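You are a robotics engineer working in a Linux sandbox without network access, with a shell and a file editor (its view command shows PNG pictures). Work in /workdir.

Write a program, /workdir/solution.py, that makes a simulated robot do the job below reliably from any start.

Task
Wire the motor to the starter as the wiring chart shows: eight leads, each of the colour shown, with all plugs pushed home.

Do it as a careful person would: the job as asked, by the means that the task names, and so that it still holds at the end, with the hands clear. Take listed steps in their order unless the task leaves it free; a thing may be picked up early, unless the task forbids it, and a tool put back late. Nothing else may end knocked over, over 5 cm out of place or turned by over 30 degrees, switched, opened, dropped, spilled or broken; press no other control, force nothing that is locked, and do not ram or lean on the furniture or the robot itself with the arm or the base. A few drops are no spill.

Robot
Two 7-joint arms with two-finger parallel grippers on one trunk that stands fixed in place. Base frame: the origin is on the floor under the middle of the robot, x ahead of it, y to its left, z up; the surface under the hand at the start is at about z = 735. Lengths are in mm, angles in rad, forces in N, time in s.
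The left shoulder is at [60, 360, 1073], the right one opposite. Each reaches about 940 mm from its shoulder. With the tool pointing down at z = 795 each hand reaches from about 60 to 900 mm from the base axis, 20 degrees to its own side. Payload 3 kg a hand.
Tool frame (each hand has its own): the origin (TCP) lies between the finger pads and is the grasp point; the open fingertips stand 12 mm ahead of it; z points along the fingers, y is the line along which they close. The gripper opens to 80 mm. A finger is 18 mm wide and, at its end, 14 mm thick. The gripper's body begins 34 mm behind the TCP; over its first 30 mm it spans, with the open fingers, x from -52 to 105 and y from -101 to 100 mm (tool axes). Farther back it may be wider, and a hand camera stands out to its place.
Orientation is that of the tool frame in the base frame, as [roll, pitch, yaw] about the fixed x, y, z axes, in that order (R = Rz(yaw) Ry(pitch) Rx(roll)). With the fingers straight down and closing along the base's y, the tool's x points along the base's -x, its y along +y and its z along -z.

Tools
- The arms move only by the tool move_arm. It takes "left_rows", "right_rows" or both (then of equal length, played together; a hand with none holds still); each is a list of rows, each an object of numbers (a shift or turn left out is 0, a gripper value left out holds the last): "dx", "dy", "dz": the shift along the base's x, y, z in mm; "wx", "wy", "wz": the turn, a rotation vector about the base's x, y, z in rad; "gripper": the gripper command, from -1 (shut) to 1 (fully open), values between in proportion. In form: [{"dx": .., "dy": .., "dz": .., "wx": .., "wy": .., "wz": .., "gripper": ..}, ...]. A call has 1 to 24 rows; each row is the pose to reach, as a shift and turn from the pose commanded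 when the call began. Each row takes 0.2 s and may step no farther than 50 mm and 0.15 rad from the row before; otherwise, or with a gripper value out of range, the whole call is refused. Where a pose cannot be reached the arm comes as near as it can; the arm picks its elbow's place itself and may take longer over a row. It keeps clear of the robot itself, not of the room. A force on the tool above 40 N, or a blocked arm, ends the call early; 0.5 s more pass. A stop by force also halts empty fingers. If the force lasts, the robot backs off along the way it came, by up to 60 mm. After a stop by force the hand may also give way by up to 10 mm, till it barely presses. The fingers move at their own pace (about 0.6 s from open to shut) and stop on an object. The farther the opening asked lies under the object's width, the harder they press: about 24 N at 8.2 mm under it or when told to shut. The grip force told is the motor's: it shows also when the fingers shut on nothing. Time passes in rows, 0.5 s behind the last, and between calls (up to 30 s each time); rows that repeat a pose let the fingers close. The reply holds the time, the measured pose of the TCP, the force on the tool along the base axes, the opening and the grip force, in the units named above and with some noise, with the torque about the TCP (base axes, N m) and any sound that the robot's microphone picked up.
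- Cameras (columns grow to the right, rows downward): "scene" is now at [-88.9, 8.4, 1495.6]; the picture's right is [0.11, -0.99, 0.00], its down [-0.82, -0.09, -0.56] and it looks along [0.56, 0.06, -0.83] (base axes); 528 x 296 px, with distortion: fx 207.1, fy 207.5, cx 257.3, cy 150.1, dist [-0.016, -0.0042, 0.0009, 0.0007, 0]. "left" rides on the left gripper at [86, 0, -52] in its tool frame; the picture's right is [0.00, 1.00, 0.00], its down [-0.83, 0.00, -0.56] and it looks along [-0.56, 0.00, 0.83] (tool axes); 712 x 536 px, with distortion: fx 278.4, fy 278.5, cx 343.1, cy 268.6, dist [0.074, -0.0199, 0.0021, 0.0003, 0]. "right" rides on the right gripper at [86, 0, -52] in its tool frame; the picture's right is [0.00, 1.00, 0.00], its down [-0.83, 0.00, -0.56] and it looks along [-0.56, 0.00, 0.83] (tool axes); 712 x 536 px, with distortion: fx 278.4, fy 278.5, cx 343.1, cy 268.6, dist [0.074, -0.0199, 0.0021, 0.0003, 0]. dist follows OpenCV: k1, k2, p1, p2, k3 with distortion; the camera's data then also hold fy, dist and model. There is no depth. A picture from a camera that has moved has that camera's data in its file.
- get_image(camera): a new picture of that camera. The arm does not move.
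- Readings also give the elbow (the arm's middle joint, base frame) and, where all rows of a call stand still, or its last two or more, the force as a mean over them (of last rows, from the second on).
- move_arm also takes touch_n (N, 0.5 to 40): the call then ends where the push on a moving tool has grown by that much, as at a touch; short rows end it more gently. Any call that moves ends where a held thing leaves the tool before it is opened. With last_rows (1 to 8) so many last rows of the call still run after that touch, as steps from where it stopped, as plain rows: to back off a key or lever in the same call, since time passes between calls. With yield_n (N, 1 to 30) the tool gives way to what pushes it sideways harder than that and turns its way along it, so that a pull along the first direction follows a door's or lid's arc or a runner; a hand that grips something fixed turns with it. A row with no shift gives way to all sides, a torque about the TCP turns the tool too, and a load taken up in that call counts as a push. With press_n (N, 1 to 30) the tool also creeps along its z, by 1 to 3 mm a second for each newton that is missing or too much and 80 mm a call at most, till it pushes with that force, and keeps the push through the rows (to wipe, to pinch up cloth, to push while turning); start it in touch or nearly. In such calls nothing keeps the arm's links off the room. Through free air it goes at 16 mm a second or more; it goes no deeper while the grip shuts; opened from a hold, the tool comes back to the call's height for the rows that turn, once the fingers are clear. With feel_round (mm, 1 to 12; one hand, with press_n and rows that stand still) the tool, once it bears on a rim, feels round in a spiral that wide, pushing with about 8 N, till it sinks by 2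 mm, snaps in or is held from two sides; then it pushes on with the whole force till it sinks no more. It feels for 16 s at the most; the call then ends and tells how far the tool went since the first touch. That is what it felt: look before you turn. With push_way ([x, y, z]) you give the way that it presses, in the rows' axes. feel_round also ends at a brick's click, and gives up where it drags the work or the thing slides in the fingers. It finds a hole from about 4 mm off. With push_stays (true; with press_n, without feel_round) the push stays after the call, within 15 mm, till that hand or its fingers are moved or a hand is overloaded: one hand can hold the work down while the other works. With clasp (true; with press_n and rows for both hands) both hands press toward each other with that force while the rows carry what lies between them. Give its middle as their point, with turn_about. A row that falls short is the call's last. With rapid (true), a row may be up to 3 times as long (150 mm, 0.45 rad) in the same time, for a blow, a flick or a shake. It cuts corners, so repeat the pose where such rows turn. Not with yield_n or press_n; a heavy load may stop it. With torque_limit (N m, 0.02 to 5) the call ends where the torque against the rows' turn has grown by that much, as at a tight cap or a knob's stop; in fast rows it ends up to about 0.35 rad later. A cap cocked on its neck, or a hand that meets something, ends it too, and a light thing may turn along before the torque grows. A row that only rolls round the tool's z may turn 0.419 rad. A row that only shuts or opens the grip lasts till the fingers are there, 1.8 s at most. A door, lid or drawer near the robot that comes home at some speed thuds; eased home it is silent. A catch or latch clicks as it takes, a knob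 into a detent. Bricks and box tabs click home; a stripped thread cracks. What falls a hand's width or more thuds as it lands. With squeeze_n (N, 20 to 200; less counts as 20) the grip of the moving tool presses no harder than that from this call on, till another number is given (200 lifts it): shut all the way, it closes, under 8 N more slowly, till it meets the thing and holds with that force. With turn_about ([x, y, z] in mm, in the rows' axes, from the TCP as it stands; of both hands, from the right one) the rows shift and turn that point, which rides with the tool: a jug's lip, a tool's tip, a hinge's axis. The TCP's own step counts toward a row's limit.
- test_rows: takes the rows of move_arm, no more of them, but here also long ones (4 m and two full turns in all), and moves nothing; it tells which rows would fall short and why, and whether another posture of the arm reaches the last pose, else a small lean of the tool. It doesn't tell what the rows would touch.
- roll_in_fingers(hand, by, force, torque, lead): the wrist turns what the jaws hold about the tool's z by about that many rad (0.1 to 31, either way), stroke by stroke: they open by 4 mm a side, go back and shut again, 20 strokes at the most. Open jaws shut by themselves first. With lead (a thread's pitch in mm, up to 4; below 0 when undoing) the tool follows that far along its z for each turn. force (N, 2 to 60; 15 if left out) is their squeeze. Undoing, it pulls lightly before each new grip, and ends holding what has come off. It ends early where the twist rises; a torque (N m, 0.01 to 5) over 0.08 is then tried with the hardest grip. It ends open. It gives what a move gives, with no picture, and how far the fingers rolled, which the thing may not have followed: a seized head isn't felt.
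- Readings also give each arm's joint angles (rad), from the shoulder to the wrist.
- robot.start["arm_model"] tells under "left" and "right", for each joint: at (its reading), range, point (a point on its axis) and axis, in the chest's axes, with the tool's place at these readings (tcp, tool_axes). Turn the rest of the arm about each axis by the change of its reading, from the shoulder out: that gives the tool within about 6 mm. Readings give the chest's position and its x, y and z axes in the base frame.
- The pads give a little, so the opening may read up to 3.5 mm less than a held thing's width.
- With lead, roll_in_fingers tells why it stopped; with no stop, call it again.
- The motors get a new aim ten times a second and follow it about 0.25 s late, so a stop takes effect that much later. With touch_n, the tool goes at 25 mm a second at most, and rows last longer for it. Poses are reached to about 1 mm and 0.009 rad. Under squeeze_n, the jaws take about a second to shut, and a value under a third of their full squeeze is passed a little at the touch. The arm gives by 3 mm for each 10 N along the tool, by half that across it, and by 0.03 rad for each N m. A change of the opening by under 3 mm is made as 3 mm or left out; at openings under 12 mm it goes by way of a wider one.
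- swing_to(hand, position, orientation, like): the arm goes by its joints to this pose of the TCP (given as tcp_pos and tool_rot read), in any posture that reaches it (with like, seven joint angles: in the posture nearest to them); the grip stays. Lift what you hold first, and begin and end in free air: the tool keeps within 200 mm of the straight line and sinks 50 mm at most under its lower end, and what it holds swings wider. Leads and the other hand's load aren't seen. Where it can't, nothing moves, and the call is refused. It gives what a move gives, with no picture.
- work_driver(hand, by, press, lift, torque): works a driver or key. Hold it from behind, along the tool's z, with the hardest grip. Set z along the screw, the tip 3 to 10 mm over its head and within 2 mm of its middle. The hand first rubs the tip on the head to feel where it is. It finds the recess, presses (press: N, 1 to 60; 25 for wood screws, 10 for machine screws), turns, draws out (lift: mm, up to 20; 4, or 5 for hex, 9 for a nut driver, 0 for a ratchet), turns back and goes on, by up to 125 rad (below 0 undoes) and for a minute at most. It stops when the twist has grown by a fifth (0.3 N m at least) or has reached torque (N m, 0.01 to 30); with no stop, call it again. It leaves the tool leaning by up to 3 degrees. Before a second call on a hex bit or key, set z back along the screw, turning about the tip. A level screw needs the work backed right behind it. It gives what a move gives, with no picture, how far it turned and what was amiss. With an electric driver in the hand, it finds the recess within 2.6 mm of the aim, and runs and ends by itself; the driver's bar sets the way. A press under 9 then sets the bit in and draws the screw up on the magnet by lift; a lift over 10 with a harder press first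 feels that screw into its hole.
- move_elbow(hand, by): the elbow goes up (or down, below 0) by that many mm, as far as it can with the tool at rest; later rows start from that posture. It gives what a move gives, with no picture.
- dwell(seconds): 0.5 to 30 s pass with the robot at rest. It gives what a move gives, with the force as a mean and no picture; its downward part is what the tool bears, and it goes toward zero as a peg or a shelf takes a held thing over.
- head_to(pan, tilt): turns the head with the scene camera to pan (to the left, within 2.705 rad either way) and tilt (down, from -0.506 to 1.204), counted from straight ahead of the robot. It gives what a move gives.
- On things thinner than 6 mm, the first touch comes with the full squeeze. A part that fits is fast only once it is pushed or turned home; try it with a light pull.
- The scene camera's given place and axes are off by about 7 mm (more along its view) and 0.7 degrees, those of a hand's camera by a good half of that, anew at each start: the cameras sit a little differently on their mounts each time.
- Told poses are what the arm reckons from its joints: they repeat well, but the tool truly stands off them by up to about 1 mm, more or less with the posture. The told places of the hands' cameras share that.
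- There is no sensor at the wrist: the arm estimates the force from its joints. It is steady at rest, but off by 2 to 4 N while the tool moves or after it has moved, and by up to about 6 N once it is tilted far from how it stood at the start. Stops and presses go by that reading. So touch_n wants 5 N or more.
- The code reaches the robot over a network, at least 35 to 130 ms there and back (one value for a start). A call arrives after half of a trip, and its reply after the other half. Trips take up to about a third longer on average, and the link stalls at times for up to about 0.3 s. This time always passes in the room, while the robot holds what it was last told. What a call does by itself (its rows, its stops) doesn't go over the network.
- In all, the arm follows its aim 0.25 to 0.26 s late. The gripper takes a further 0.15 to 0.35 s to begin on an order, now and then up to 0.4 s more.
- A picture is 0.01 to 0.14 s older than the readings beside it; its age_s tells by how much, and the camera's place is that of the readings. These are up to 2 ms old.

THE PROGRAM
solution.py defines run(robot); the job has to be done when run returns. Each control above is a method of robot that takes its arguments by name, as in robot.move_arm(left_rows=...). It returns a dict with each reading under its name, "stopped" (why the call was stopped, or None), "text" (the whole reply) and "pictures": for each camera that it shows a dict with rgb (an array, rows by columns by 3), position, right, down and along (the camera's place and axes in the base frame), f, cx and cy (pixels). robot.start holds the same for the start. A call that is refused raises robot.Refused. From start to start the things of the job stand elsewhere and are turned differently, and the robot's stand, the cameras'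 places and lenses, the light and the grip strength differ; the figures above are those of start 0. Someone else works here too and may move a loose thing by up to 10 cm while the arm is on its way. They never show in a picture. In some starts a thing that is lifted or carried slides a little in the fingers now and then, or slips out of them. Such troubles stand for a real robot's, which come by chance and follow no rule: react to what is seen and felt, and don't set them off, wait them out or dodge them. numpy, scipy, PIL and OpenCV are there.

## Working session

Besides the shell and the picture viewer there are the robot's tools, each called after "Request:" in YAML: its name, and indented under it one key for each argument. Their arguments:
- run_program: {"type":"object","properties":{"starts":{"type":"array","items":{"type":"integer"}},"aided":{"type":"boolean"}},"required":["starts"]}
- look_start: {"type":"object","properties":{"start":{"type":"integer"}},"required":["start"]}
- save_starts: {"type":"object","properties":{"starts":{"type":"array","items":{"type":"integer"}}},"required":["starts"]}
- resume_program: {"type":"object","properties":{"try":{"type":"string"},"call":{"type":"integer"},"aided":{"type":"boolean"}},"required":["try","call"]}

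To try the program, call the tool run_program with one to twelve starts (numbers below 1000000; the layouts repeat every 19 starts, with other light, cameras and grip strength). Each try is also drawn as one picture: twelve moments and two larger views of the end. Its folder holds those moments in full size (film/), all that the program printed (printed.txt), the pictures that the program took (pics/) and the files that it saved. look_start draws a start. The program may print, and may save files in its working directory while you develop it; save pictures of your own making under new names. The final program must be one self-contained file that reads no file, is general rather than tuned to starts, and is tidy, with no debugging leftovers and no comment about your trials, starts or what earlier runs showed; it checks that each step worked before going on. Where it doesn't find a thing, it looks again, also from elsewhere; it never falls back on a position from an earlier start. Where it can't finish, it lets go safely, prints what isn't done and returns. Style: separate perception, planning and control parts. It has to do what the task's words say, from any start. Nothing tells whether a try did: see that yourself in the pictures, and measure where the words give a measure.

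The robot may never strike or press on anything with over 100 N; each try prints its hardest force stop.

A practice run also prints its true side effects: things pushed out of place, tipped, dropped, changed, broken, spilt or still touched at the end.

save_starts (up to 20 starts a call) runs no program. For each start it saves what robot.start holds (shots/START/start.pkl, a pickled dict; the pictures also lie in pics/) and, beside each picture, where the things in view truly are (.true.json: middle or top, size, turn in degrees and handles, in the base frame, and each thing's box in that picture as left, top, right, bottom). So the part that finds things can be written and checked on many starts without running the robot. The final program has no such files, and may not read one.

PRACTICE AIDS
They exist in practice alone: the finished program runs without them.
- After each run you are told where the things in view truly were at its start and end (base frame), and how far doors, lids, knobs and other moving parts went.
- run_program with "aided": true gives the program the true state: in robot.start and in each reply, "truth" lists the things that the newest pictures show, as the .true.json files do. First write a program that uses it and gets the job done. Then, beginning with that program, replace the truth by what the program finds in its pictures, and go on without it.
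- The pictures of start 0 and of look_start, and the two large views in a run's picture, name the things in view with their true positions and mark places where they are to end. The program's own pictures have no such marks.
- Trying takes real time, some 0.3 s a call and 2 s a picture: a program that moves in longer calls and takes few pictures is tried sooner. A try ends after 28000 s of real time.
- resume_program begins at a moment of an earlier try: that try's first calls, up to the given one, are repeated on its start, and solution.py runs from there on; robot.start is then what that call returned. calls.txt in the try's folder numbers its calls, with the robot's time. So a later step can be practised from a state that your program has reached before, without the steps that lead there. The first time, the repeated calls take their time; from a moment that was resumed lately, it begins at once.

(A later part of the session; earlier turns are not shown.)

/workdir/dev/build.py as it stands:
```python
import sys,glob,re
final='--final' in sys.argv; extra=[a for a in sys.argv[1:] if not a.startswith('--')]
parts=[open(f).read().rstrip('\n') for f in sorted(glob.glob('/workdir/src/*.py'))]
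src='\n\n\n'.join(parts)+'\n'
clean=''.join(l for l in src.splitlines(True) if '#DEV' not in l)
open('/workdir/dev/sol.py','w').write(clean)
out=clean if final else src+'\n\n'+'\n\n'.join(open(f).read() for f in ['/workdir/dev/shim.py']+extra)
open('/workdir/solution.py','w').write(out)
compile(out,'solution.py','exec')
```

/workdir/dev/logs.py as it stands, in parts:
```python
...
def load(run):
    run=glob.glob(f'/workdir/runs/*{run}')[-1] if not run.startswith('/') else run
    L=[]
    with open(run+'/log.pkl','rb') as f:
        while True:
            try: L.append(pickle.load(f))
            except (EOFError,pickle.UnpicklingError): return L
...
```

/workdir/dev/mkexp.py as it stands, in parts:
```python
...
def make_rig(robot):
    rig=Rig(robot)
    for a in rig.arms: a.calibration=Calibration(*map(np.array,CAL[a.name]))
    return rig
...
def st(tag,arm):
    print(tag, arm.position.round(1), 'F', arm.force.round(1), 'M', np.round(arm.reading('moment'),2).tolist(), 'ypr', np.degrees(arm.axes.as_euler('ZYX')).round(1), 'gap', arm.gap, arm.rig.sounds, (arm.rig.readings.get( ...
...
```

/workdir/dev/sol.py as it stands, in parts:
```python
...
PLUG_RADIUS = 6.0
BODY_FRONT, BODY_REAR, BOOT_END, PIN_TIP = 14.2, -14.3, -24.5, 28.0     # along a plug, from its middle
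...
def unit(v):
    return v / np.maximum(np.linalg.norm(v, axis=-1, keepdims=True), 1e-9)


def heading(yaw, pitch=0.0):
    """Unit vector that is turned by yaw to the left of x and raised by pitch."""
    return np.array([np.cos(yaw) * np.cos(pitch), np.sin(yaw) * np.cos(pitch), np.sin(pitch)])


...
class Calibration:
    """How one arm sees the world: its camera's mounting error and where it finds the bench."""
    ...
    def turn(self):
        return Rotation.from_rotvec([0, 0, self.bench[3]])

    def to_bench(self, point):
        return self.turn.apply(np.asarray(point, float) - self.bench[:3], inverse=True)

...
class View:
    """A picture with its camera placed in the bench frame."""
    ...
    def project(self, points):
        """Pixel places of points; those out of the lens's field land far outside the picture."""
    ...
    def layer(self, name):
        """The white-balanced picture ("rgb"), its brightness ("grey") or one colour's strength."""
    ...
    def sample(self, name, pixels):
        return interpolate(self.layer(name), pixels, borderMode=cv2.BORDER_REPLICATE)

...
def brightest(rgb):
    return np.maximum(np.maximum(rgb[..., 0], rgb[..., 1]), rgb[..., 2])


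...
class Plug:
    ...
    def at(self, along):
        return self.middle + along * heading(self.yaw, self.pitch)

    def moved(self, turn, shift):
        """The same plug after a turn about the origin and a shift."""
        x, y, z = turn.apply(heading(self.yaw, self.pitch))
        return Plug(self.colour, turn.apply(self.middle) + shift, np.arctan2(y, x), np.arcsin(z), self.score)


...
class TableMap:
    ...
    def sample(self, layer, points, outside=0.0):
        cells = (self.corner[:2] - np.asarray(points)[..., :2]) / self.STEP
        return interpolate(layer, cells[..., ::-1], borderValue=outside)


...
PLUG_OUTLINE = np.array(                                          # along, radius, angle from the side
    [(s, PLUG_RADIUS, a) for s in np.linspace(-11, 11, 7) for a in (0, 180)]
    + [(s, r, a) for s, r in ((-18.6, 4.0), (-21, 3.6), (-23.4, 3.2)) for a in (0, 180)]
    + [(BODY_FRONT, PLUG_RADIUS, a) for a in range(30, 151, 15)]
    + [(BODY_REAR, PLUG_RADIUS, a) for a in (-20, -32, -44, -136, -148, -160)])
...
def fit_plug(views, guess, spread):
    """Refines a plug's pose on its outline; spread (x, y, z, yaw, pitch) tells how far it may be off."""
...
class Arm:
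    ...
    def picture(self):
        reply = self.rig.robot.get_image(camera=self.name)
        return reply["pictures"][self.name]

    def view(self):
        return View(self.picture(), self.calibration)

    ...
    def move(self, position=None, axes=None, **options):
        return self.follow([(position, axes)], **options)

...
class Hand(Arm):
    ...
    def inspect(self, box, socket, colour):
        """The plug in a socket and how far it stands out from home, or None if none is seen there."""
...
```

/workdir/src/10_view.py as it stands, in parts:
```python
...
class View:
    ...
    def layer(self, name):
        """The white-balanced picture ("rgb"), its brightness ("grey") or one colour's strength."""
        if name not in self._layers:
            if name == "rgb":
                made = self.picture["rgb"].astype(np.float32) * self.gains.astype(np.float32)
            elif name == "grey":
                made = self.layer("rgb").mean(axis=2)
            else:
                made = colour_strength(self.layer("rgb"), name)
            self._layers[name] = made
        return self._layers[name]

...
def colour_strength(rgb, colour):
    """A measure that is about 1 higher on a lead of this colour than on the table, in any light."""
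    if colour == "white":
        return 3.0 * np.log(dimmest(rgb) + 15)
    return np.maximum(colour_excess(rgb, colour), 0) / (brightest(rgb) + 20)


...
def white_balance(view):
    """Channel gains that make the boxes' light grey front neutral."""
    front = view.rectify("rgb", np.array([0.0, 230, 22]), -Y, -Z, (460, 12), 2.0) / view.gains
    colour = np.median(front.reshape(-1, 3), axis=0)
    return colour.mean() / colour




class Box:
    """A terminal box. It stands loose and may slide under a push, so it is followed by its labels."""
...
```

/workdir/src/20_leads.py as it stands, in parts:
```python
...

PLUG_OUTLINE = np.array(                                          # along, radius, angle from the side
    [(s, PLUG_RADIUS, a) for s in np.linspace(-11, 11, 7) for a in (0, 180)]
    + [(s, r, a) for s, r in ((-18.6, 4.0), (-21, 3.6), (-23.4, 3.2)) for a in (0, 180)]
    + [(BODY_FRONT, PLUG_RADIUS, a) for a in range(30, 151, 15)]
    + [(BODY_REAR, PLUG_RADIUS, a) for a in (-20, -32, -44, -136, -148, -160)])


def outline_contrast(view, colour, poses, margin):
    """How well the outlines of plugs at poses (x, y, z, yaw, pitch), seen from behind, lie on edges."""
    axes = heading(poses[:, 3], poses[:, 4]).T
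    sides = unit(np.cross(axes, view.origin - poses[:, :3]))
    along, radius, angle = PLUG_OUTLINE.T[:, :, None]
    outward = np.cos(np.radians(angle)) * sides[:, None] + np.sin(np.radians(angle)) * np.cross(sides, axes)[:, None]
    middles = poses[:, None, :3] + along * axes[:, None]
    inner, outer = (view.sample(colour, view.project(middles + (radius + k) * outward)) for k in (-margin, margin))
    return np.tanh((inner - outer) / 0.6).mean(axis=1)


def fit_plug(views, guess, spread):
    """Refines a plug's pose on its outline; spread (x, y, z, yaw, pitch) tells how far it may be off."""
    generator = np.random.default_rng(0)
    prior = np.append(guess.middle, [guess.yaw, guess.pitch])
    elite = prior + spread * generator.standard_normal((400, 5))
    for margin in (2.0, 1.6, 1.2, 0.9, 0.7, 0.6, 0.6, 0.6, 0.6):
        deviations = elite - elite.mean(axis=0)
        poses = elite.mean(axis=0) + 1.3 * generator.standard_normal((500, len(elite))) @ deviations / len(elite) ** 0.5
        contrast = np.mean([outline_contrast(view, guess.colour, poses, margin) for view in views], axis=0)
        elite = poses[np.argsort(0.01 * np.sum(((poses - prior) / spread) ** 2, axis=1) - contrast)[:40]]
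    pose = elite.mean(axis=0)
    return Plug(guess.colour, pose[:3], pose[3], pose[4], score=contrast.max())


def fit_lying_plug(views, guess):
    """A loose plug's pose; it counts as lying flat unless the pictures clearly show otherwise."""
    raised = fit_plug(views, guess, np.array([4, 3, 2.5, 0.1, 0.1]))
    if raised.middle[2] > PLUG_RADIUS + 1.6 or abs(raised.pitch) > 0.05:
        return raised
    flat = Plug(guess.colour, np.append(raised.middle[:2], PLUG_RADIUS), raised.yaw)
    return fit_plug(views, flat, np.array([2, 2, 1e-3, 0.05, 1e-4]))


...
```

```bash
cd /workdir && cat > tmp/an3.py <<'E'
import sys,pickle,numpy as np,time
sys.path.insert(0,'dev')
import sol; from sol import *
np.set_printoptions(precision=2,suppress=True,linewidth=200)
R=[r for r in pickle.load(open('tmp/held.pkl','rb'))]
def prior(r):
    a=r['a']; return Plug(r['col'],np.array(a[:3]),np.radians(a[3]),np.radians(a[4])).moved(Rotation.from_rotvec(r['axes']),r['pos'])
def ev(fit,name,show=0):
    E=[];U=[]
    for r in R:
        cal=Calibration(*r['cal']); v=View(r['pic'],cal); g=prior(r); p=fit(v,g)
        if r['t']:
            c=cal.to_bench(r['t']['centre']); tp=np.radians(r['t']['tilt']-90)
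            tip=c+26.25*heading(p.yaw,tp)
            E.append([np.degrees(p.pitch-tp),*(p.at(PIN_TIP)-tip),np.degrees(tp-g.pitch),p.score])
            if show and (abs(E[-1][0])>show): print(r['run'],r['k'],r['col'],np.array(E[-1]))
        else: U.append([np.degrees(p.pitch-g.pitch),r['col']=='white'])
    E=np.array(E);U=np.array(U); m=np.abs(E[:,4])>1.6
    print(name,'calm: mean',E[~m,:4].mean(0),'sd',E[~m,:4].std(0),'max',np.abs(E[~m,0]).max().round(1),'| slid',m.sum(),'rms',np.sqrt((E[m,:4]**2).mean(0)),'max',np.abs(E[m,0]).max().round(1),
      '| green',np.percentile(U[U[:,1]==0,0],[10,25,50,75,90]),'white',np.percentile(U[U[:,1]==1,0],[10,25,50,75,90]))
if __name__=='__main__':
  for sp in ([1,2,.7,.015,.02],[2,2,1,.015,.06],[2,2,1,.015,.12],[3,2,2,.015,.12]):
    ev(lambda v,g:fit_plug([v],g,np.array(sp)),str(sp))
E
python3 tmp/an3.py
```

```text
[1, 2, 0.7, 0.015, 0.02] calm: mean [ 0.08 -0.18  0.2   0.18] sd [0.49 0.75 0.8  0.65] max 1.2 | slid 23 rms [3.44 1.25 0.77 1.11] max 8.3 | green [-0.45 -0.29 -0.09  0.07  0.34] white [-0.52  0.16  0.52  0.72  1.07]
[2, 2, 1, 0.015, 0.06] calm: mean [ 0.27 -0.33  0.2   0.33] sd [0.9  0.82 0.8  0.76] max 3.1 | slid 23 rms [2.44 1.26 0.78 1.03] max 6.9 | green [-1.   -0.73 -0.25  0.27  0.71] white [-0.67 -0.2   1.28  2.36  3.12]
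[2, 2, 1, 0.015, 0.12] calm: mean [ 0.39 -0.31  0.2   0.36] sd [1.09 0.81 0.8  0.77] max 3.7 | slid 23 rms [2.23 1.25 0.8  1.03] max 6.6 | green [-1.16 -0.88 -0.29  0.23  0.85] white [-0.5   0.68  1.58  2.42  4.4 ]
[3, 2, 2, 0.015, 0.12] calm: mean [ 0.09 -0.59  0.2   0.41] sd [1.02 0.88 0.8  0.79] max 3.3 | slid 23 rms [1.51 1.15 0.78 1.12] max 4.6 | green [-1.14 -0.8  -0.22  0.19  0.9 ] white [-0.32  0.58  2.47  2.92  4.34]
```

```bash
cd /workdir && cat > tmp/an4.py <<'E'
import sys; sys.path.insert(0,'tmp')
from an3 import *
def outline(v,p):
    ax=heading(p.yaw,p.pitch); s=unit(np.cross(ax,v.origin-p.middle)); u=np.cross(s,ax)
    cs=[]
    for al,r in ((BODY_FRONT,6),(BODY_REAR,6),(BOOT_END,3.1),(PIN_TIP,2)):
        a=np.radians(np.arange(0,360,15))[:,None]
        cs.append(v.project(p.middle+al*ax+r*(np.cos(a)*s+np.sin(a)*u)))
    return np.vstack(cs)
def tile(r,ps,K=4):
    cal=Calibration(*r['cal']); v=View(r['pic'],cal)
    c=v.project(prior(r).middle).astype(int)
    x0,y0=c[0]-36,c[1]-75
    im=v.layer('rgb')[y0:y0+140,x0:x0+72]; im=np.clip(im/np.percentile(im,99),0,1)**0.7*255
    im=cv2.resize(im[:,:,::-1].astype(np.uint8),None,fx=K,fy=K,interpolation=cv2.INTER_CUBIC)
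    for p,col in ps:
        for q in outline(v,p): cv2.circle(im,tuple(((q-[x0,y0]+.5)*K).astype(int).tolist()),1,col,-1)
    return im
if __name__=='__main__':
    T=[]
    sel=[r for r in R if (r['run'],r['k']) in (('015_start1',77),('015_start2',129),('015_start10',68),('015_start10',152))]+[r for r in R if r['col']=='white'][::9]
    for r in sel:
        cal=Calibration(*r['cal']); v=View(r['pic'],cal); p=fit_plug([v],prior(r),np.array([3,2,2,.015,.12]))
        print(r['run'],r['k'],r['t'] and r['t']['tilt'],np.degrees(p.pitch))
        T.append(np.vstack([tile(r,[],3),tile(r,[(p,(255,0,255))],3)]))
    cv2.imwrite('tmp/s0.png',np.hstack(T))
E
python3 tmp/an4.py
```

```text
015_start1 77 96 5.149067249594567
015_start2 129 99 4.43152198869197
015_start10 68 84 -4.00359056242493
015_start10 152 None 5.099327178568843
015_start0 149 None 3.4817038191470298
015_start4 149 None 2.5154603503120048
015_start8 55 None 2.3722867105296945
```

View /workdir/tmp/s0.png

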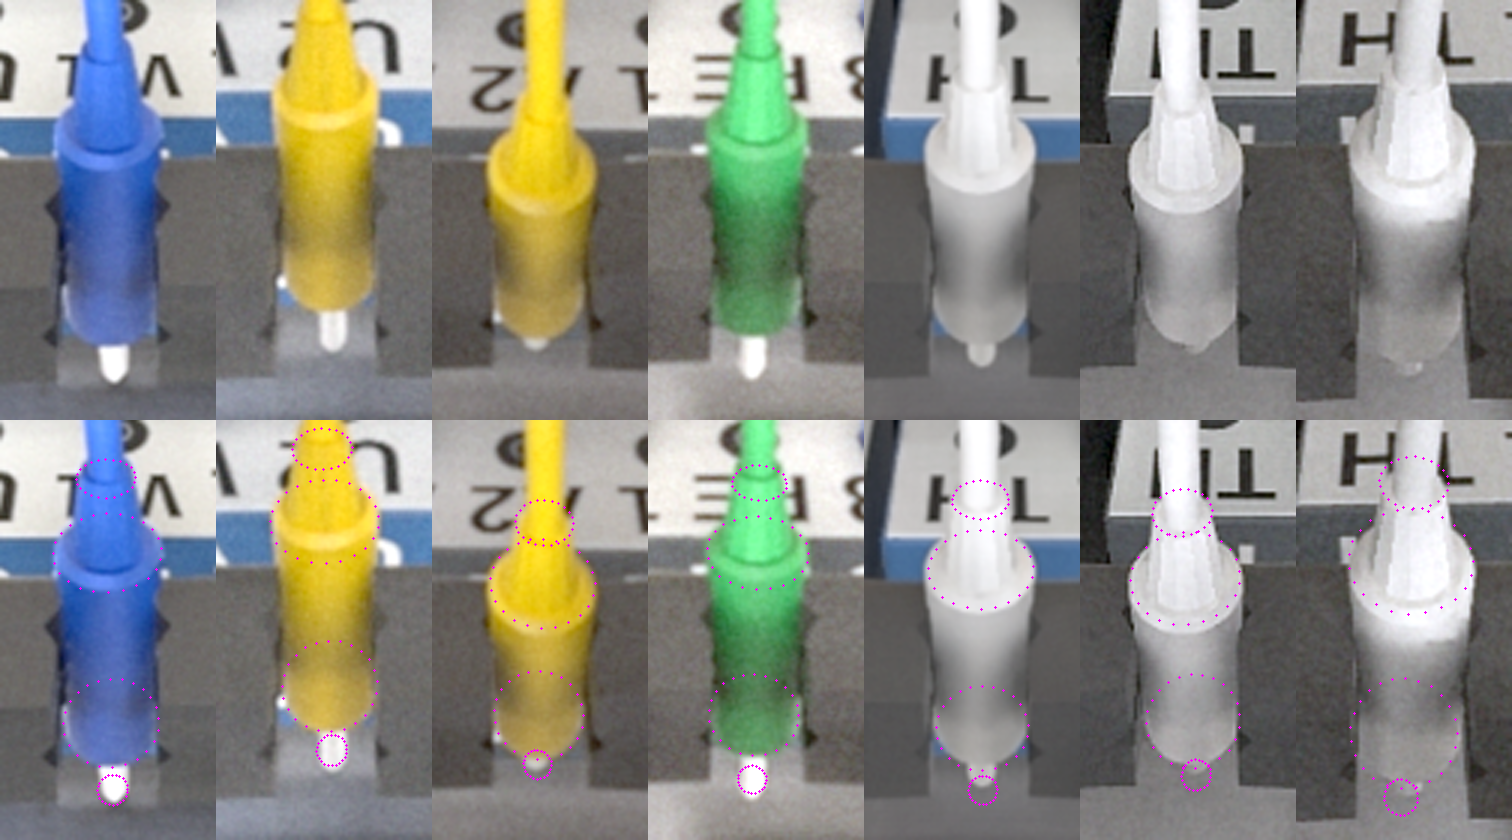

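```bash
cd /workdir && cat > tmp/e1.py <<'E'
def run(robot):
    rig=make_rig(robot); h=rig.left
    way=heading(np.radians(-0.87))
    held=Plug('green',np.array([1.6,-0.4,-7.9]),0.0,np.radians(1.7))
    def tip(): return held.moved(h.axes,h.position).at(PIN_TIP)
    p0,ax=h.position,h.axes
    h.move(p0+10.5*way,ax,step=3.5,touch_n=8); st('probe',h)
    h.move(rest=2, press_n=10, feel_round=6, push_way=h.calibration.turn.apply(way).tolist()); st('feel',h); print(tip())
    for s in (12,3,3):
        h.move(h.position+s*way,step=3,touch_n=24); st('push',h)
    for k in range(4):
        t=tip(); turn=Rotation.from_rotvec(np.radians(2)*heading(np.radians(-0.87+90)))
        h.move(t+turn.apply(h.position-t),turn*h.axes); st('rock',h); print(tip())
        if 'snap' in rig.sounds: break
    for s in (3,3,3):
        if 'snap' in rig.sounds: break
        h.move(h.position+s*way,step=3,touch_n=24); st('push',h); print(tip())
    h.picture()
E
sed -i "s/\[:150\])$/[:20])/" dev/mkexp.py; python3 dev/mkexp.py 015_start10 tmp/e1.py && echo ok
```

```text
ok
```

Request:
resume_program:
  try: "015_start10"
  call: 537
  aided: true

```text
start 10: the program ran to its end; ended at 847 s after 13 calls; force stops 0; side effects: sd green lead6 b is still touched; picture: runs/018_start10/film.png
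truly, at the start (base frame, mm): red patch lead middle [356.0, 400.0, 738.0]; red plug middle [482.0, 393.0, 741.0], turned 71.0 degrees; red plug middle [433.0, 305.0, 741.0], turned 58.0 degrees; yellow patch lead middle [334.0, -214.0, 737.0]; yellow plug middle [453.0, -224.0, 741.0], turned 68.0 degrees; yellow plug middle [425.0, -290.0, 741.0], turned 68.0 degrees; blue patch lead middle [413.0, 310.0, 738.0]; blue plug middle [527.0, 347.0, 741.0], turned 91.0 degrees; blue plug middle [527.0, 275.0, 741.0], turned 90.0 degrees; yellow patch lead middle [382.0, 195.0, 738.0]; yellow plug middle [494.0, 237.0, 741.0], turned 93.0 degrees; yellow plug middle [498.0, 165.0, 741.0], turned 93.0 degrees; blue patch lead middle [346.0, -68.0, 738.0]; blue plug middle [435.0, 14.0, 741.0], turned 115.0 degrees; blue plug middle [463.0, -52.0, 741.0], turned 117.0 degrees; red patch lead middle [397.0, -115.0, 738.0]
truly, at the end (base frame, mm): red patch lead middle [468.0, 245.0, 752.0]; yellow patch lead middle [334.0, -214.0, 737.0]; yellow plug middle [453.0, -224.0, 741.0], turned 68.0 degrees; yellow plug middle [425.0, -290.0, 741.0], turned 68.0 degrees; blue patch lead middle [469.0, 185.0, 749.0]; blue plug middle [562.0, 59.0, 769.0], turned 89.0 degrees; yellow patch lead middle [469.0, 214.0, 750.0]; blue patch lead middle [477.0, 110.0, 753.0]; blue plug middle [560.0, -31.0, 769.0], turned 89.0 degrees; red patch lead middle [458.0, 125.0, 751.0]; red plug middle [561.0, 29.0, 769.0], turned 89.0 degrees; green patch lead middle [409.0, 3.0, 744.0]; green plug middle [558.0, -61.0, 770.0], turned 90.0 degrees; white patch lead middle [469.0, 36.0, 751.0]; white plug middle [559.0, -91.0, 769.0], turned 89.0 degrees; star-delta starter middle [608.0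, -67.0, 773.0], turned -91.0 degrees
probe [ -29.1 -200.2   41.6] F [-1.6 -2.   0.2] M [0.63, -0.23, 0.06] ypr [-0.7  1.9  0.2] gap 10.5  stopped in row 4 (le
feel [ -22.8 -199.5   41. ] F [-2.1 -0.8  2.1] M [0.21, -0.17, -0.03] ypr [-0.9  3.1 -0.3] gap 10.5  stopped in row 3 (le
[   6.3 -200.4   32.4]
push [ -22.4 -199.7   41.1] F [-0.7 -0.3  1.5] M [-0.01, -0.04, 0.0] ypr [-0.9  3.4 -0.4] gap 10.5  stopped in row 4 (le
push [ -22.4 -199.8   41.1] F [-10.9   2.2   4.7] M [0.1, 0.02, 0.03] ypr [-0.8  3.3 -0.1] gap 10.5  
push [ -22.4 -199.8   41.2] F [-20.4   3.9   6.8] M [0.13, 0.02, 0.07] ypr [-0.8  3.5  0. ] gap 10.5  
rock [ -21.4 -200.1   41.8] F [-18.4   2.5   3.5] M [0.18, -0.19, 0.1] ypr [-0.8  5.3 -0.1] gap 10.5  
[   7.4 -200.9   32.1]
rock [ -19.7 -199.9   42.7] F [-13.6   1.2   1.7] M [0.21, -0.32, -0.23] ypr [-1.   7.3 -0.6] gap 10.5  
[   8.7 -200.9   32. ]
rock [ -19.1 -200.    43.8] F [-13.    0.8   5.8] M [0.07, -0.33, -0.17] ypr [-1.   9.2 -0.4] gap 10.5  
[   8.9 -200.9   32.1]
rock [ -18.8 -199.9   44.4] F [-14.8   0.5   5.3] M [0.19, -0.38, -0.2] ypr [-1.1 11.2 -0.4] gap 10.5  
[   8.8 -200.9   31.8]
push [ -18.7 -200.    44.5] F [-24.3   3.6   8. ] M [0.21, -0.35, -0.16] ypr [-1.  11.5 -0.3] gap 10.5  
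[   8.8 -200.9   31.7]
push [ -16.4 -200.1   44.1] F [-9.4  3.8  4.9] M [0.14, -0.48, 0.09] ypr [-1.  11.2 -0.2] gap 10.5  stopped in row 2 (le
[  11.2 -201.    31.5]
push [ -16.4 -200.1   44.1] F [-9.2  3.7  3.6] M [0.11, -0.46, 0.11] ypr [-1.  11.2 -0.2] gap 10.5  
[  11.2 -201.    31.5]
```

```bash
cd /workdir && tail -4 runs/018_start10/dev.txt | cut -c1-220; cat > tmp/e1.py <<'E'
def run(robot):
    rig=make_rig(robot); h=rig.left
    way=heading(np.radians(-0.87))
    held=Plug('green',np.array([1.6,-0.4,-7.9]),0.0,np.radians(1.7))
    def tip(): return held.moved(h.axes,h.position).at(PIN_TIP)
    p0,ax=h.position,h.axes
    h.move(p0+10.5*way,ax,step=3.5,touch_n=8); st('probe',h)
    h.move(rest=2, press_n=10, feel_round=6, push_way=h.calibration.turn.apply(way).tolist()); st('feel',h); print(tip())
    for s in (12,3,3):
        h.move(h.position+s*way,step=3,touch_n=24); st('push',h)
    for k in range(2):
        t=tip(); turn=Rotation.from_rotvec(np.radians(2)*heading(np.radians(-0.87+90)))
        h.move(t+turn.apply(h.position-t),turn*h.axes); st('rock',h); print(tip())
        if 'snap' in rig.sounds: break
    for s in (1,1,1,1,1,1,1,1):
        h.move(h.position+s*way,step=3,touch_n=24); st('push',h); print(tip())
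        if 'snap' in rig.sounds: break
    print(rig.readings['text'])
    h.picture()
E
python3 dev/mkexp.py 015_start10 tmp/e1.py && echo ok
```

```text
move ['left_rows'] [array([ -18.7, -200. ,   44.5])]  0 {'touch_n': 24} 843.90
move ['left_rows'] [array([ -16.4, -200.1,   44.1])] stopped in row 2 (left hand): the arm was blocked (hand on something outside); the command 0 {'touch_n': 24} 845.40
move ['left_rows'] [array([ -16.4, -200.1,   44.1])]  0 {'touch_n': 24} 846.50
PIC 0 left t 846.50
ok
```

Request:
resume_program:
  try: "015_start10"
  call: 537
  aided: true

```text
start 10: the program ran to its end; ended at 843 s after 10 calls; force stops 0; side effects: sd green lead6 b is still touched; picture: runs/019_start10/film.png
truly, at the start (base frame, mm): red patch lead middle [356.0, 400.0, 738.0]; red plug middle [482.0, 393.0, 741.0], turned 71.0 degrees; red plug middle [433.0, 305.0, 741.0], turned 58.0 degrees; yellow patch lead middle [334.0, -214.0, 737.0]; yellow plug middle [453.0, -224.0, 741.0], turned 68.0 degrees; yellow plug middle [425.0, -290.0, 741.0], turned 68.0 degrees; blue patch lead middle [413.0, 310.0, 738.0]; blue plug middle [527.0, 347.0, 741.0], turned 91.0 degrees; blue plug middle [527.0, 275.0, 741.0], turned 90.0 degrees; yellow patch lead middle [382.0, 195.0, 738.0]; yellow plug middle [494.0, 237.0, 741.0], turned 93.0 degrees; yellow plug middle [498.0, 165.0, 741.0], turned 93.0 degrees; blue patch lead middle [346.0, -68.0, 738.0]; blue plug middle [435.0, 14.0, 741.0], turned 115.0 degrees; blue plug middle [463.0, -52.0, 741.0], turned 117.0 degrees; red patch lead middle [397.0, -115.0, 738.0]
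truly, at the end (base frame, mm): red patch lead middle [468.0, 245.0, 752.0]; yellow patch lead middle [334.0, -214.0, 737.0]; yellow plug middle [453.0, -224.0, 741.0], turned 68.0 degrees; yellow plug middle [425.0, -290.0, 741.0], turned 68.0 degrees; blue plug middle [562.0, 59.0, 769.0], turned 89.0 degrees; yellow patch lead middle [469.0, 214.0, 750.0]; blue patch lead middle [477.0, 110.0, 753.0]; blue plug middle [560.0, -31.0, 769.0], turned 89.0 degrees; red patch lead middle [458.0, 125.0, 751.0]; red plug middle [561.0, 29.0, 769.0], turned 89.0 degrees; green patch lead middle [409.0, 3.0, 743.0]; green plug middle [560.0, -61.0, 768.0], turned 89.0 degrees; white patch lead middle [470.0, 36.0, 751.0]; white plug middle [559.0, -91.0, 769.0], turned 89.0 degrees; star-delta starter middle [608.0, -67.0, 773.0], turned -91.0 degrees; six-lead motor middle [608.0, 350.0, 786.0], turned -89.0 degrees
probe [ -29.1 -200.2   41.6] F [-1.6 -2.   0.2] M [0.63, -0.23, 0.06] ypr [-0.7  1.9  0.2] gap 10.5  stopped in row 4 (le
feel [ -22.8 -199.5   41. ] F [-2.1 -0.8  2.1] M [0.21, -0.17, -0.03] ypr [-0.9  3.1 -0.3] gap 10.5  stopped in row 3 (le
[   6.3 -200.4   32.4]
push [ -22.4 -199.7   41.1] F [-0.7 -0.3  1.5] M [-0.01, -0.04, 0.0] ypr [-0.9  3.4 -0.4] gap 10.5  stopped in row 4 (le
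push [ -22.4 -199.8   41.1] F [-10.8   2.3   4.6] M [0.09, 0.03, 0.03] ypr [-0.8  3.3 -0.1] gap 10.5  
push [ -22.4 -199.8   41.2] F [-20.4   4.    6.9] M [0.12, 0.03, 0.08] ypr [-0.8  3.5  0. ] gap 10.5  
rock [ -21.3 -200.1   41.9] F [-18.3   2.7   4. ] M [0.16, -0.2, 0.11] ypr [-0.8  5.4 -0.1] gap 10.5  
[   7.5 -200.9   32.1]
rock [ -19.4 -199.9   42.7] F [-14.8   1.    1.9] M [0.28, -0.16, -0.15] ypr [-1.   7.2 -0.4] gap 10.5  
[   9.  -200.8   32. ]
push [ -19.1 -199.9   42.6] F [-15.8   1.5   3.5] M [0.27, -0.23, -0.07] ypr [-1.   7.2 -0.4] gap 10.5  
[   9.3 -200.8   31.9]
push [ -15.7 -200.    42.7] F [-8.6 -0.1  1.8] M [0.14, -0.24, -0.02] ypr [-0.9  7.1 -0.3] gap 10.5 heard: snap 
[  12.7 -200.9   32.1]
time_s: 842.8
left_tcp_pos: [555.6, -60.7, 777.9]
left_tool_rot: [-3.136, -0.124, 3.126]
left_ft_force: [-8.6, -0.1, 1.8]
left_moment: [0.14, -0.24, -0.02]
left_finger_gap: 10.5
left_gripper_force: 36.7
left_joint angles: [-1.538, -1.415, 1.874, 1.607, 1.429, 1.389, 0.026]
left_elbow: [128.1, 41.9, 1098.1]
right_tcp_pos: [379.6, -500.3, 1059.5]
right_tool_rot: [-3.14, 0.004, 3.141]
right_ft_force: [-0.8, -0.5, -0.6]
right_moment: [0.01, -0.04, 0.2]
right_finger_gap: 79.6
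right_gripper_force: 0.2
right_joint angles: [0.623, -1.012, -0.89, 2.632, -0.742, 1.363, 0.225]
right_elbow: [-97.9, -551.8, 1283.9]
left joints allow a turn about the tool's z of: [3.665, -1.92]
chest position: [0.1, -0.1, 1072.9]
chest axes: [[1.0, 0.0, 0.0], [0.0, 1.0, 0.0], [0.0, 0.0, 1.0]]
head pan, tilt: [0.349, 0.981]
heard: snap
```

```bash
cd /workdir && cat > tmp/an5.py <<'E'
import sys; sys.path.insert(0,'tmp')
from an3 import *
def contrast(view, layer, outline, poses, margin):
    axes = heading(poses[:, 3], poses[:, 4]).T
    sides = unit(np.cross(axes, view.origin - poses[:, :3]))
    along, radius, angle = outline.T[:, :, None]
    outward = np.cos(np.radians(angle)) * sides[:, None] + np.sin(np.radians(angle)) * np.cross(sides, axes)[:, None]
    middles = poses[:, None, :3] + along * axes[:, None]
    inner, outer = (view.sample(layer, view.project(middles + (radius + k) * outward)) for k in (-margin, margin))
    return np.tanh((inner - outer) / 0.6).mean(axis=1)
def fit(view, guess, spread, w=0.3, off=0.0, gain=3.0, margins=(2.0, 1.6, 1.2, 0.9, 0.7, 0.6, 0.6, 0.6, 0.6), pw=0.01):
    view._layers['light']=gain*np.log(brightest(view.layer('rgb'))+15)
    RIM=np.array([(BODY_REAR+off,PLUG_RADIUS,a) for a in range(40,141,10)])
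    generator = np.random.default_rng(0)
    prior = np.append(guess.middle, [guess.yaw, guess.pitch])
    elite = prior + spread * generator.standard_normal((400, 5))
    for margin in margins:
        deviations = elite - elite.mean(axis=0)
        poses = elite.mean(axis=0) + 1.3 * generator.standard_normal((500, len(elite))) @ deviations / len(elite) ** 0.5
        c=contrast(view,guess.colour,PLUG_OUTLINE,poses,margin)+w*contrast(view,'light',RIM,poses,margin)
        elite = poses[np.argsort(pw * np.sum(((poses - prior) / spread) ** 2, axis=1) - c)[:40]]
    pose = elite.mean(axis=0)
    return Plug(guess.colour, pose[:3], pose[3], pose[4], score=contrast(view,'light',RIM,pose[None],.6)[0])
if __name__=='__main__':
  for sp,kw in (([3,2,2,.015,.12],dict(w=.3)),([3,2,2,.015,.12],dict(w=.6)),([3,2,2,.015,.12],dict(w=.6,gain=6)),([3,2,2,.015,.12],dict(w=.6,gain=6,off=.8)),([2,2,1.2,.015,.12],dict(w=.6,gain=6,off=.8))):
    ev(lambda v,g:fit(v,g,np.array(sp),**kw),str(sp)+str(kw))
E
python3 tmp/an5.py
```

```text
[3, 2, 2, 0.015, 0.12]{'w': 0.3} calm: mean [-0.49 -0.87  0.21  0.38] sd [0.48 0.96 0.8  0.72] max 1.6 | slid 23 rms [0.58 1.32 0.77 1.12] max 1.4 | green [-1.14 -0.86 -0.63 -0.12  0.16] white [-3.21 -1.72  0.04  1.07  1.64]
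[3, 2, 2, 0.015, 0.12]{'w': 0.6} calm: mean [-0.72 -1.06  0.21  0.4 ] sd [1.01 0.99 0.8  0.73] max 6.5 | slid 23 rms [2.29 1.49 0.76 1.17] max 10.6 | green [-1.22 -0.94 -0.73 -0.15  0.05] white [-3.5  -1.7  -0.17  0.94  1.58]
[3, 2, 2, 0.015, 0.12]{'w': 0.6, 'gain': 6} calm: mean [-0.37 -0.75  0.2   0.36] sd [0.48 0.94 0.8  0.72] max 1.4 | slid 23 rms [0.61 1.27 0.77 1.1 ] max 1.6 | green [-1.08 -0.85 -0.6  -0.09  0.43] white [-3.04 -1.1   0.13  1.38  1.85]
[3, 2, 2, 0.015, 0.12]{'w': 0.6, 'gain': 6, 'off': 0.8} calm: mean [ 0.57 -0.36  0.2   0.44] sd [0.68 0.97 0.8  0.76] max 3.8 | slid 23 rms [2.26 1.26 0.78 1.19] max 9.6 | green [-0.19  0.12  0.44  0.94  1.19] white [-1.93  0.81  1.73  2.91  3.35]
[2, 2, 1.2, 0.015, 0.12]{'w': 0.6, 'gain': 6, 'off': 0.8} calm: mean [ 0.67 -0.23  0.2   0.41] sd [0.51 0.82 0.8  0.71] max 2.1 | slid 23 rms [2.31 1.21 0.79 1.12] max 9.6 | green [-0.25 -0.    0.38  0.72  1.11] white [-1.56  0.66  1.69  2.84  3.19]
```

```bash
cd /workdir && cat > tmp/an6.py <<'E'
import sys; sys.path.insert(0,'tmp')
from an5 import *
from an4 import tile
for sp,kw in (([3,2,2,.015,.12],dict(w=.3,gain=6,off=.3)),([2.5,2,1.5,.015,.1],dict(w=.3,gain=6,off=.3)),([2.5,2,1.5,.015,.1],dict(w=.3,gain=4,off=.3,margins=(2.0,1.8,1.5,1.2,1.0,.8,.6,.6,.6,.6,.6)))):
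    ev(lambda v,g:fit(v,g,np.array(sp),**kw),str(sp)+str(kw),1.4)
T=[]
for r in [r for r in R if r['col']=='white']:
    cal=Calibration(*r['cal']); v=View(r['pic'],cal); g=prior(r); p=fit(v,g,np.array([2.5,2,1.5,.015,.1]),w=.3,gain=6,off=.3)
    t=tile(r,[(p,(255,0,255))],2); cv2.putText(t,'%.1f'%np.degrees(p.pitch),(2,20),0,.6,(0,0,255),2); cv2.putText(t,'%.1f'%np.degrees(g.pitch),(90,20),0,.6,(255,0,0),2); cv2.putText(t,'miss' if r['miss'] else '',(2,270),0,.6,(0,0,255),2);T.append(t)
T+= [T[0]*0]*(-len(T)%8)
cv2.imwrite('tmp/s0.png',np.vstack([np.hstack(T[i:i+8]) for i in range(0,len(T),8)]))
E
python3 tmp/an6.py
```

```text
015_start4 105 red [-1.45 -0.78  0.57 -1.15  1.21  0.86]
015_start9 165 blue [ 1.6  -3.17 -0.24  0.57 -2.01  0.92]
015_start10 110 blue [-1.43 -1.55  1.53  0.56  2.99  1.  ]
[3, 2, 2, 0.015, 0.12]{'w': 0.3, 'gain': 6, 'off': 0.3} calm: mean [-0.02 -0.57  0.2   0.37] sd [0.51 0.93 0.8  0.73] max 1.4 | slid 23 rms [0.7  1.14 0.78 1.13] max 1.6 | green [-0.83 -0.6  -0.18  0.22  0.62] white [-2.48 -0.03  0.93  1.8   2.41]
015_start2 129 yellow [-8.99 -3.15 -0.15 -0.63  8.77  0.74]
015_start9 165 blue [ 1.63 -3.1  -0.24  0.54 -2.01  0.92]
015_start10 110 blue [-1.61 -1.81  1.53  0.66  2.99  1.  ]
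[2.5, 2, 1.5, 0.015, 0.1]{'w': 0.3, 'gain': 6, 'off': 0.3} calm: mean [ 0.06 -0.44  0.2   0.33] sd [0.51 0.85 0.8  0.71] max 1.1 | slid 23 rms [2.04 1.22 0.78 1.05] max 9.0 | green [-0.81 -0.59 -0.25  0.16  0.62] white [-1.61 -0.15  1.06  2.04  2.55]
015_start2 129 yellow [-8.97 -3.23 -0.14 -0.58  8.77  0.63]
[2.5, 2, 1.5, 0.015, 0.1]{'w': 0.3, 'gain': 4, 'off': 0.3, 'margins': (2.0, 1.8, 1.5, 1.2, 1.0, 0.8, 0.6, 0.6, 0.6, 0.6, 0.6)} calm: mean [-0.01 -0.46  0.2   0.31] sd [0.5  0.87 0.8  0.71] max 1.3 | slid 23 rms [1.99 1.26 0.77 1.06] max 9.0 | green [-0.71 -0.49 -0.31  0.15  0.52] white [-1.92 -0.01  1.83  2.31  2.56]
```

View /workdir/tmp/s0.png

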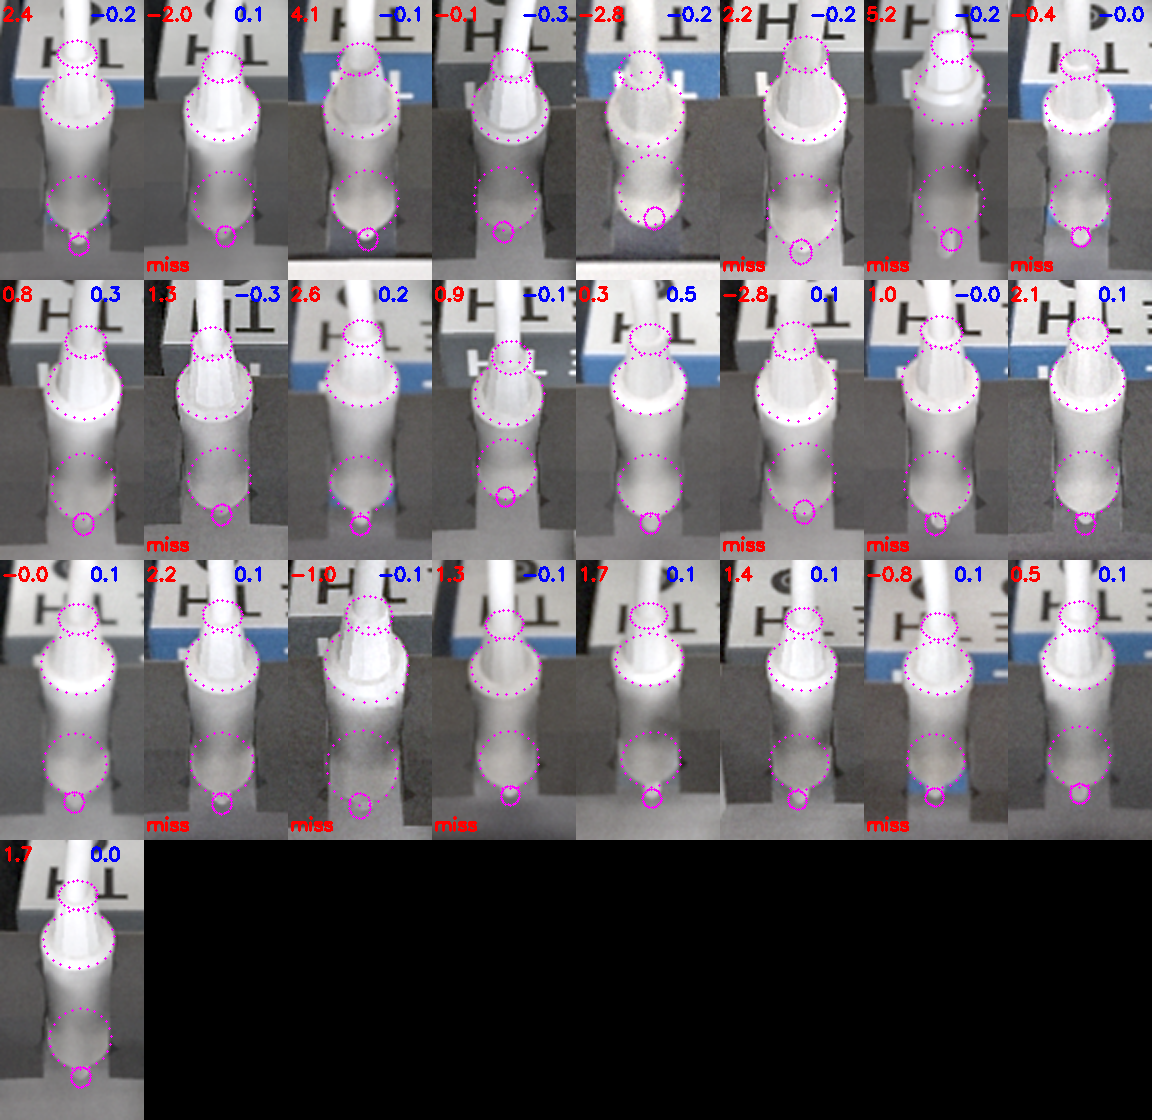

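```bash
cd /workdir && python3 - <<'E'
import sys; sys.path.insert(0,'dev')
from ed import sub, between
import inspect,ed; print(inspect.getsource(ed))
E
python3 - <<'E'
import re
p='/workdir/src/20_leads.py'; s=open(p).read()
a=s.index('PLUG_OUTLINE = np.array('); b=s.index('def fit_lying_plug')
s=s[:a]+'''PLUG_OUTLINE = np.array(                                          # along, radius, angle from the side
    [(s, PLUG_RADIUS, a) for s in np.linspace(-11, 11, 7) for a in (0, 180)]
    + [(s, r, a) for s, r in ((-18.6, 4.0), (-21, 3.6), (-23.4, 3.2)) for a in (0, 180)]
    + [(BODY_FRONT, PLUG_RADIUS, a) for a in range(30, 151, 15)]
    + [(BODY_REAR, PLUG_RADIUS, a) for a in (-20, -32, -44, -136, -148, -160)])
PLUG_RIM = np.array([(BODY_REAR + 0.3, PLUG_RADIUS, a) for a in range(40, 141, 10)])


def edge_contrast(view, layer, outline, poses, margin):
    """How well the outlines of plugs at poses (x, y, z, yaw, pitch), seen from behind, lie on edges."""
    axes = heading(poses[:, 3], poses[:, 4]).T
    sides = unit(np.cross(axes, view.origin - poses[:, :3]))
    along, radius, angle = outline.T[:, :, None]
    outward = np.cos(np.radians(angle)) * sides[:, None] + np.sin(np.radians(angle)) * np.cross(sides, axes)[:, None]
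    middles = poses[:, None, :3] + along * axes[:, None]
    inner, outer = (view.sample(layer, view.project(middles + (radius + k) * outward)) for k in (-margin, margin))
    return np.tanh((inner - outer) / 0.6).mean(axis=1)


def fit_plug(views, guess, spread, rim_weight=0.0):
    """Refines a plug's pose on its outline; spread (x, y, z, yaw, pitch) tells how far it may be off."""
    generator = np.random.default_rng(0)
    prior = np.append(guess.middle, [guess.yaw, guess.pitch])
    elite = prior + spread * generator.standard_normal((400, 5))
    for margin in (2.0, 1.6, 1.2, 0.9, 0.7, 0.6, 0.6, 0.6, 0.6):
        deviations = elite - elite.mean(axis=0)
        poses = elite.mean(axis=0) + 1.3 * generator.standard_normal((500, len(elite))) @ deviations / len(elite) ** 0.5
        contrast = np.mean([edge_contrast(view, guess.colour, PLUG_OUTLINE, poses, margin) for view in views], axis=0)
        if rim_weight:
            contrast += rim_weight * edge_contrast(views[0], "light", PLUG_RIM, poses, margin)
        elite = poses[np.argsort(0.01 * np.sum(((poses - prior) / spread) ** 2, axis=1) - contrast)[:40]]
    pose = elite.mean(axis=0)
    return Plug(guess.colour, pose[:3], pose[3], pose[4], score=contrast.max())


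def fit_held_plug(view, guess):
    """A held plug's pose; it counts as sitting as it was gripped unless it has clearly slid or tipped."""
    slid = max((fit_plug([view], replace(guess, pitch=guess.pitch + tip), np.array([3, 2, 2, 0.015, 0.08]), 0.3)
                for tip in (-0.1, 0.0, 0.1)), key=lambda plug: plug.score)
    if abs(slid.pitch - guess.pitch) > 0.045 or np.linalg.norm((slid.middle - guess.middle)[::2]) > 2.5:
        return slid
    return fit_plug([view], guess, np.array([1, 2, 0.7, 0.015, 0.02]), 0.3)


'''+s[b:]
open(p,'w').write(s)
p='/workdir/src/10_view.py'; s=open(p).read()
s=s.replace('''        """The white-balanced picture ("rgb"), its brightness ("grey") or one colour's strength."""''','''        """The white-balanced picture ("rgb"), its brightness ("grey", "light") or one colour's strength."""''')
s=s.replace('''            else:
                made = colour_strength(''','''            elif name == "light":
                made = 6.0 * np.log(brightest(self.layer("rgb")) + 15)
            else:
                made = colour_strength(''')
s=s.replace("    return colour.mean() / colour\n\n\n\n\n","    return colour.mean() / colour\n\n\n")
open(p,'w').write(s)
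E
python3 dev/build.py; cat > tmp/an7.py <<'E'
import sys; sys.path.insert(0,'tmp')
from an3 import *
ev(fit_held_plug,'new',1.4)
for r in R:
    cal=Calibration(*r['cal']); v=View(r['pic'],cal); g=prior(r); p=fit_held_plug(v,g)
    d=p.middle-g.middle
    if abs(p.pitch-g.pitch)>.03 or np.hypot(d[0],d[2])>1.5: print(r['run'][9:],r['k'],r['col'],d.round(1),'%.1f'%np.degrees(p.pitch-g.pitch),r['t'] and round(r['t']['tilt']-90-np.degrees(g.pitch),1),r['miss'],'%.2f'%p.score)
E
python3 tmp/an7.py
```

```text
def sub(f,a,b):
    s=open(f).read(); assert s.count(a)==1,(f,a,s.count(a)); open(f,'w').write(s.replace(a,b))
def between(f,a,b,new):
    s=open(f).read(); i=s.index(a); j=s.index(b,i) if b else len(s); open(f,'w').write(s[:i]+new+s[j:])

015_start0 85 yellow [ 1.43  0.37  0.79  1.34 -2.1   1.  ]
015_start4 105 red [-1.92 -1.31  0.54 -1.23  1.21  0.84]
015_start9 165 blue [ 1.87 -2.72 -0.26  0.45 -2.01  0.88]
new calm: mean [ 0.04 -0.27  0.2   0.21] sd [0.5  0.87 0.8  0.66] max 1.9 | slid 23 rms [0.82 1.04 0.78 1.12] max 1.9 | green [-0.45 -0.36 -0.11  0.09  0.41] white [-2.39 -0.25  0.33  0.83  2.42]
0 93 yellow [-2.3  0.8  1.1] -1.0 0.0 False 0.99
0 149 white [ 2.2  0.7 -0.8] 3.3 None False 1.04
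0 166 blue [-1.9  1.   1.8] -3.2 -3.7 True 0.95
1 68 blue [-1.  -0.3  1.8] -2.8 -3.2 True 0.94
1 77 blue [-0.4 -0.2 -0.9] 6.4 6.2 True 0.97
1 87 white [-3.   0.4  2.4] 3.7 None False 1.07
1 103 red [-0.6 -0.3  1. ] -3.8 -3.0 True 0.93
1 128 yellow [-2.2 -0.   1.5] -1.0 0.4 True 0.96
1 171 yellow [ 0.2 -0.2 -0.6] 3.7 4.2 False 1.02
1 196 blue [-0.4 -0.3 -1.5] 5.8 5.0 False 0.92
1 219 red [-2.7  0.1  2.1] -2.9 None False 0.83
2 57 yellow [-0.9 -0.1  1.1] -4.5 -4.1 False 1.00
2 129 yellow [-1.  -0.  -4.9] 8.3 8.8 True 1.01
2 187 white [-3.4 -0.   1.8] -2.9 None False 1.10
2 195 white [0.6 1.3 0.9] 2.1 None True 0.99
3 162 white [-5.   1.3 -3. ] -11.0 None True 1.08
3 172 white [ 2.4 -0.4 -1. ] 0.3 None True 1.01
4 63 blue [-2.   0.4  1.6] -0.3 -0.1 True 1.00
4 80 blue [-0.9  0.2  1.8] -4.4 -5.0 True 0.84
4 105 red [-2.6  0.3 -0. ] -0.7 1.2 False 0.84
5 46 white [ 2.5  0.2 -0.9] 0.9 None False 1.14
5 54 white [ 3.1  0.1 -1.2] 0.8 None False 1.05
5 93 blue [-2.9  0.   0.8] -0.8 0.0 False 1.01
5 145 red [ 0.8 -0.3 -0.5] 3.8 3.1 False 1.01
6 124 white [-1.7  1.   1.2] -3.1 None True 1.09
7 226 blue [-1.   0.9  1.6] -3.1 -3.7 True 0.94
8 46 white [ 1.5  0.6 -0.5] 2.6 None True 1.11
8 114 yellow [-1.3  0.3  1.6] -4.8 -4.9 True 1.01
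8 151 yellow [-1.3  0.6  1.4] -3.7 -3.9 False 1.01
9 79 yellow [-1.2  0.3  1.1] -4.6 -4.2 False 1.03
10 68 yellow [-1.6 -0.2  1.8] -5.5 -6.0 True 0.97
10 85 red [ 0.  -0.4  0.4] -3.8 -4.0 False 0.93
10 110 blue [ 1.1  1.6 -1.2] 2.8 3.0 True 0.96
10 152 green [-0.2 -0.3 -1.8] 8.1 None True 0.95
```

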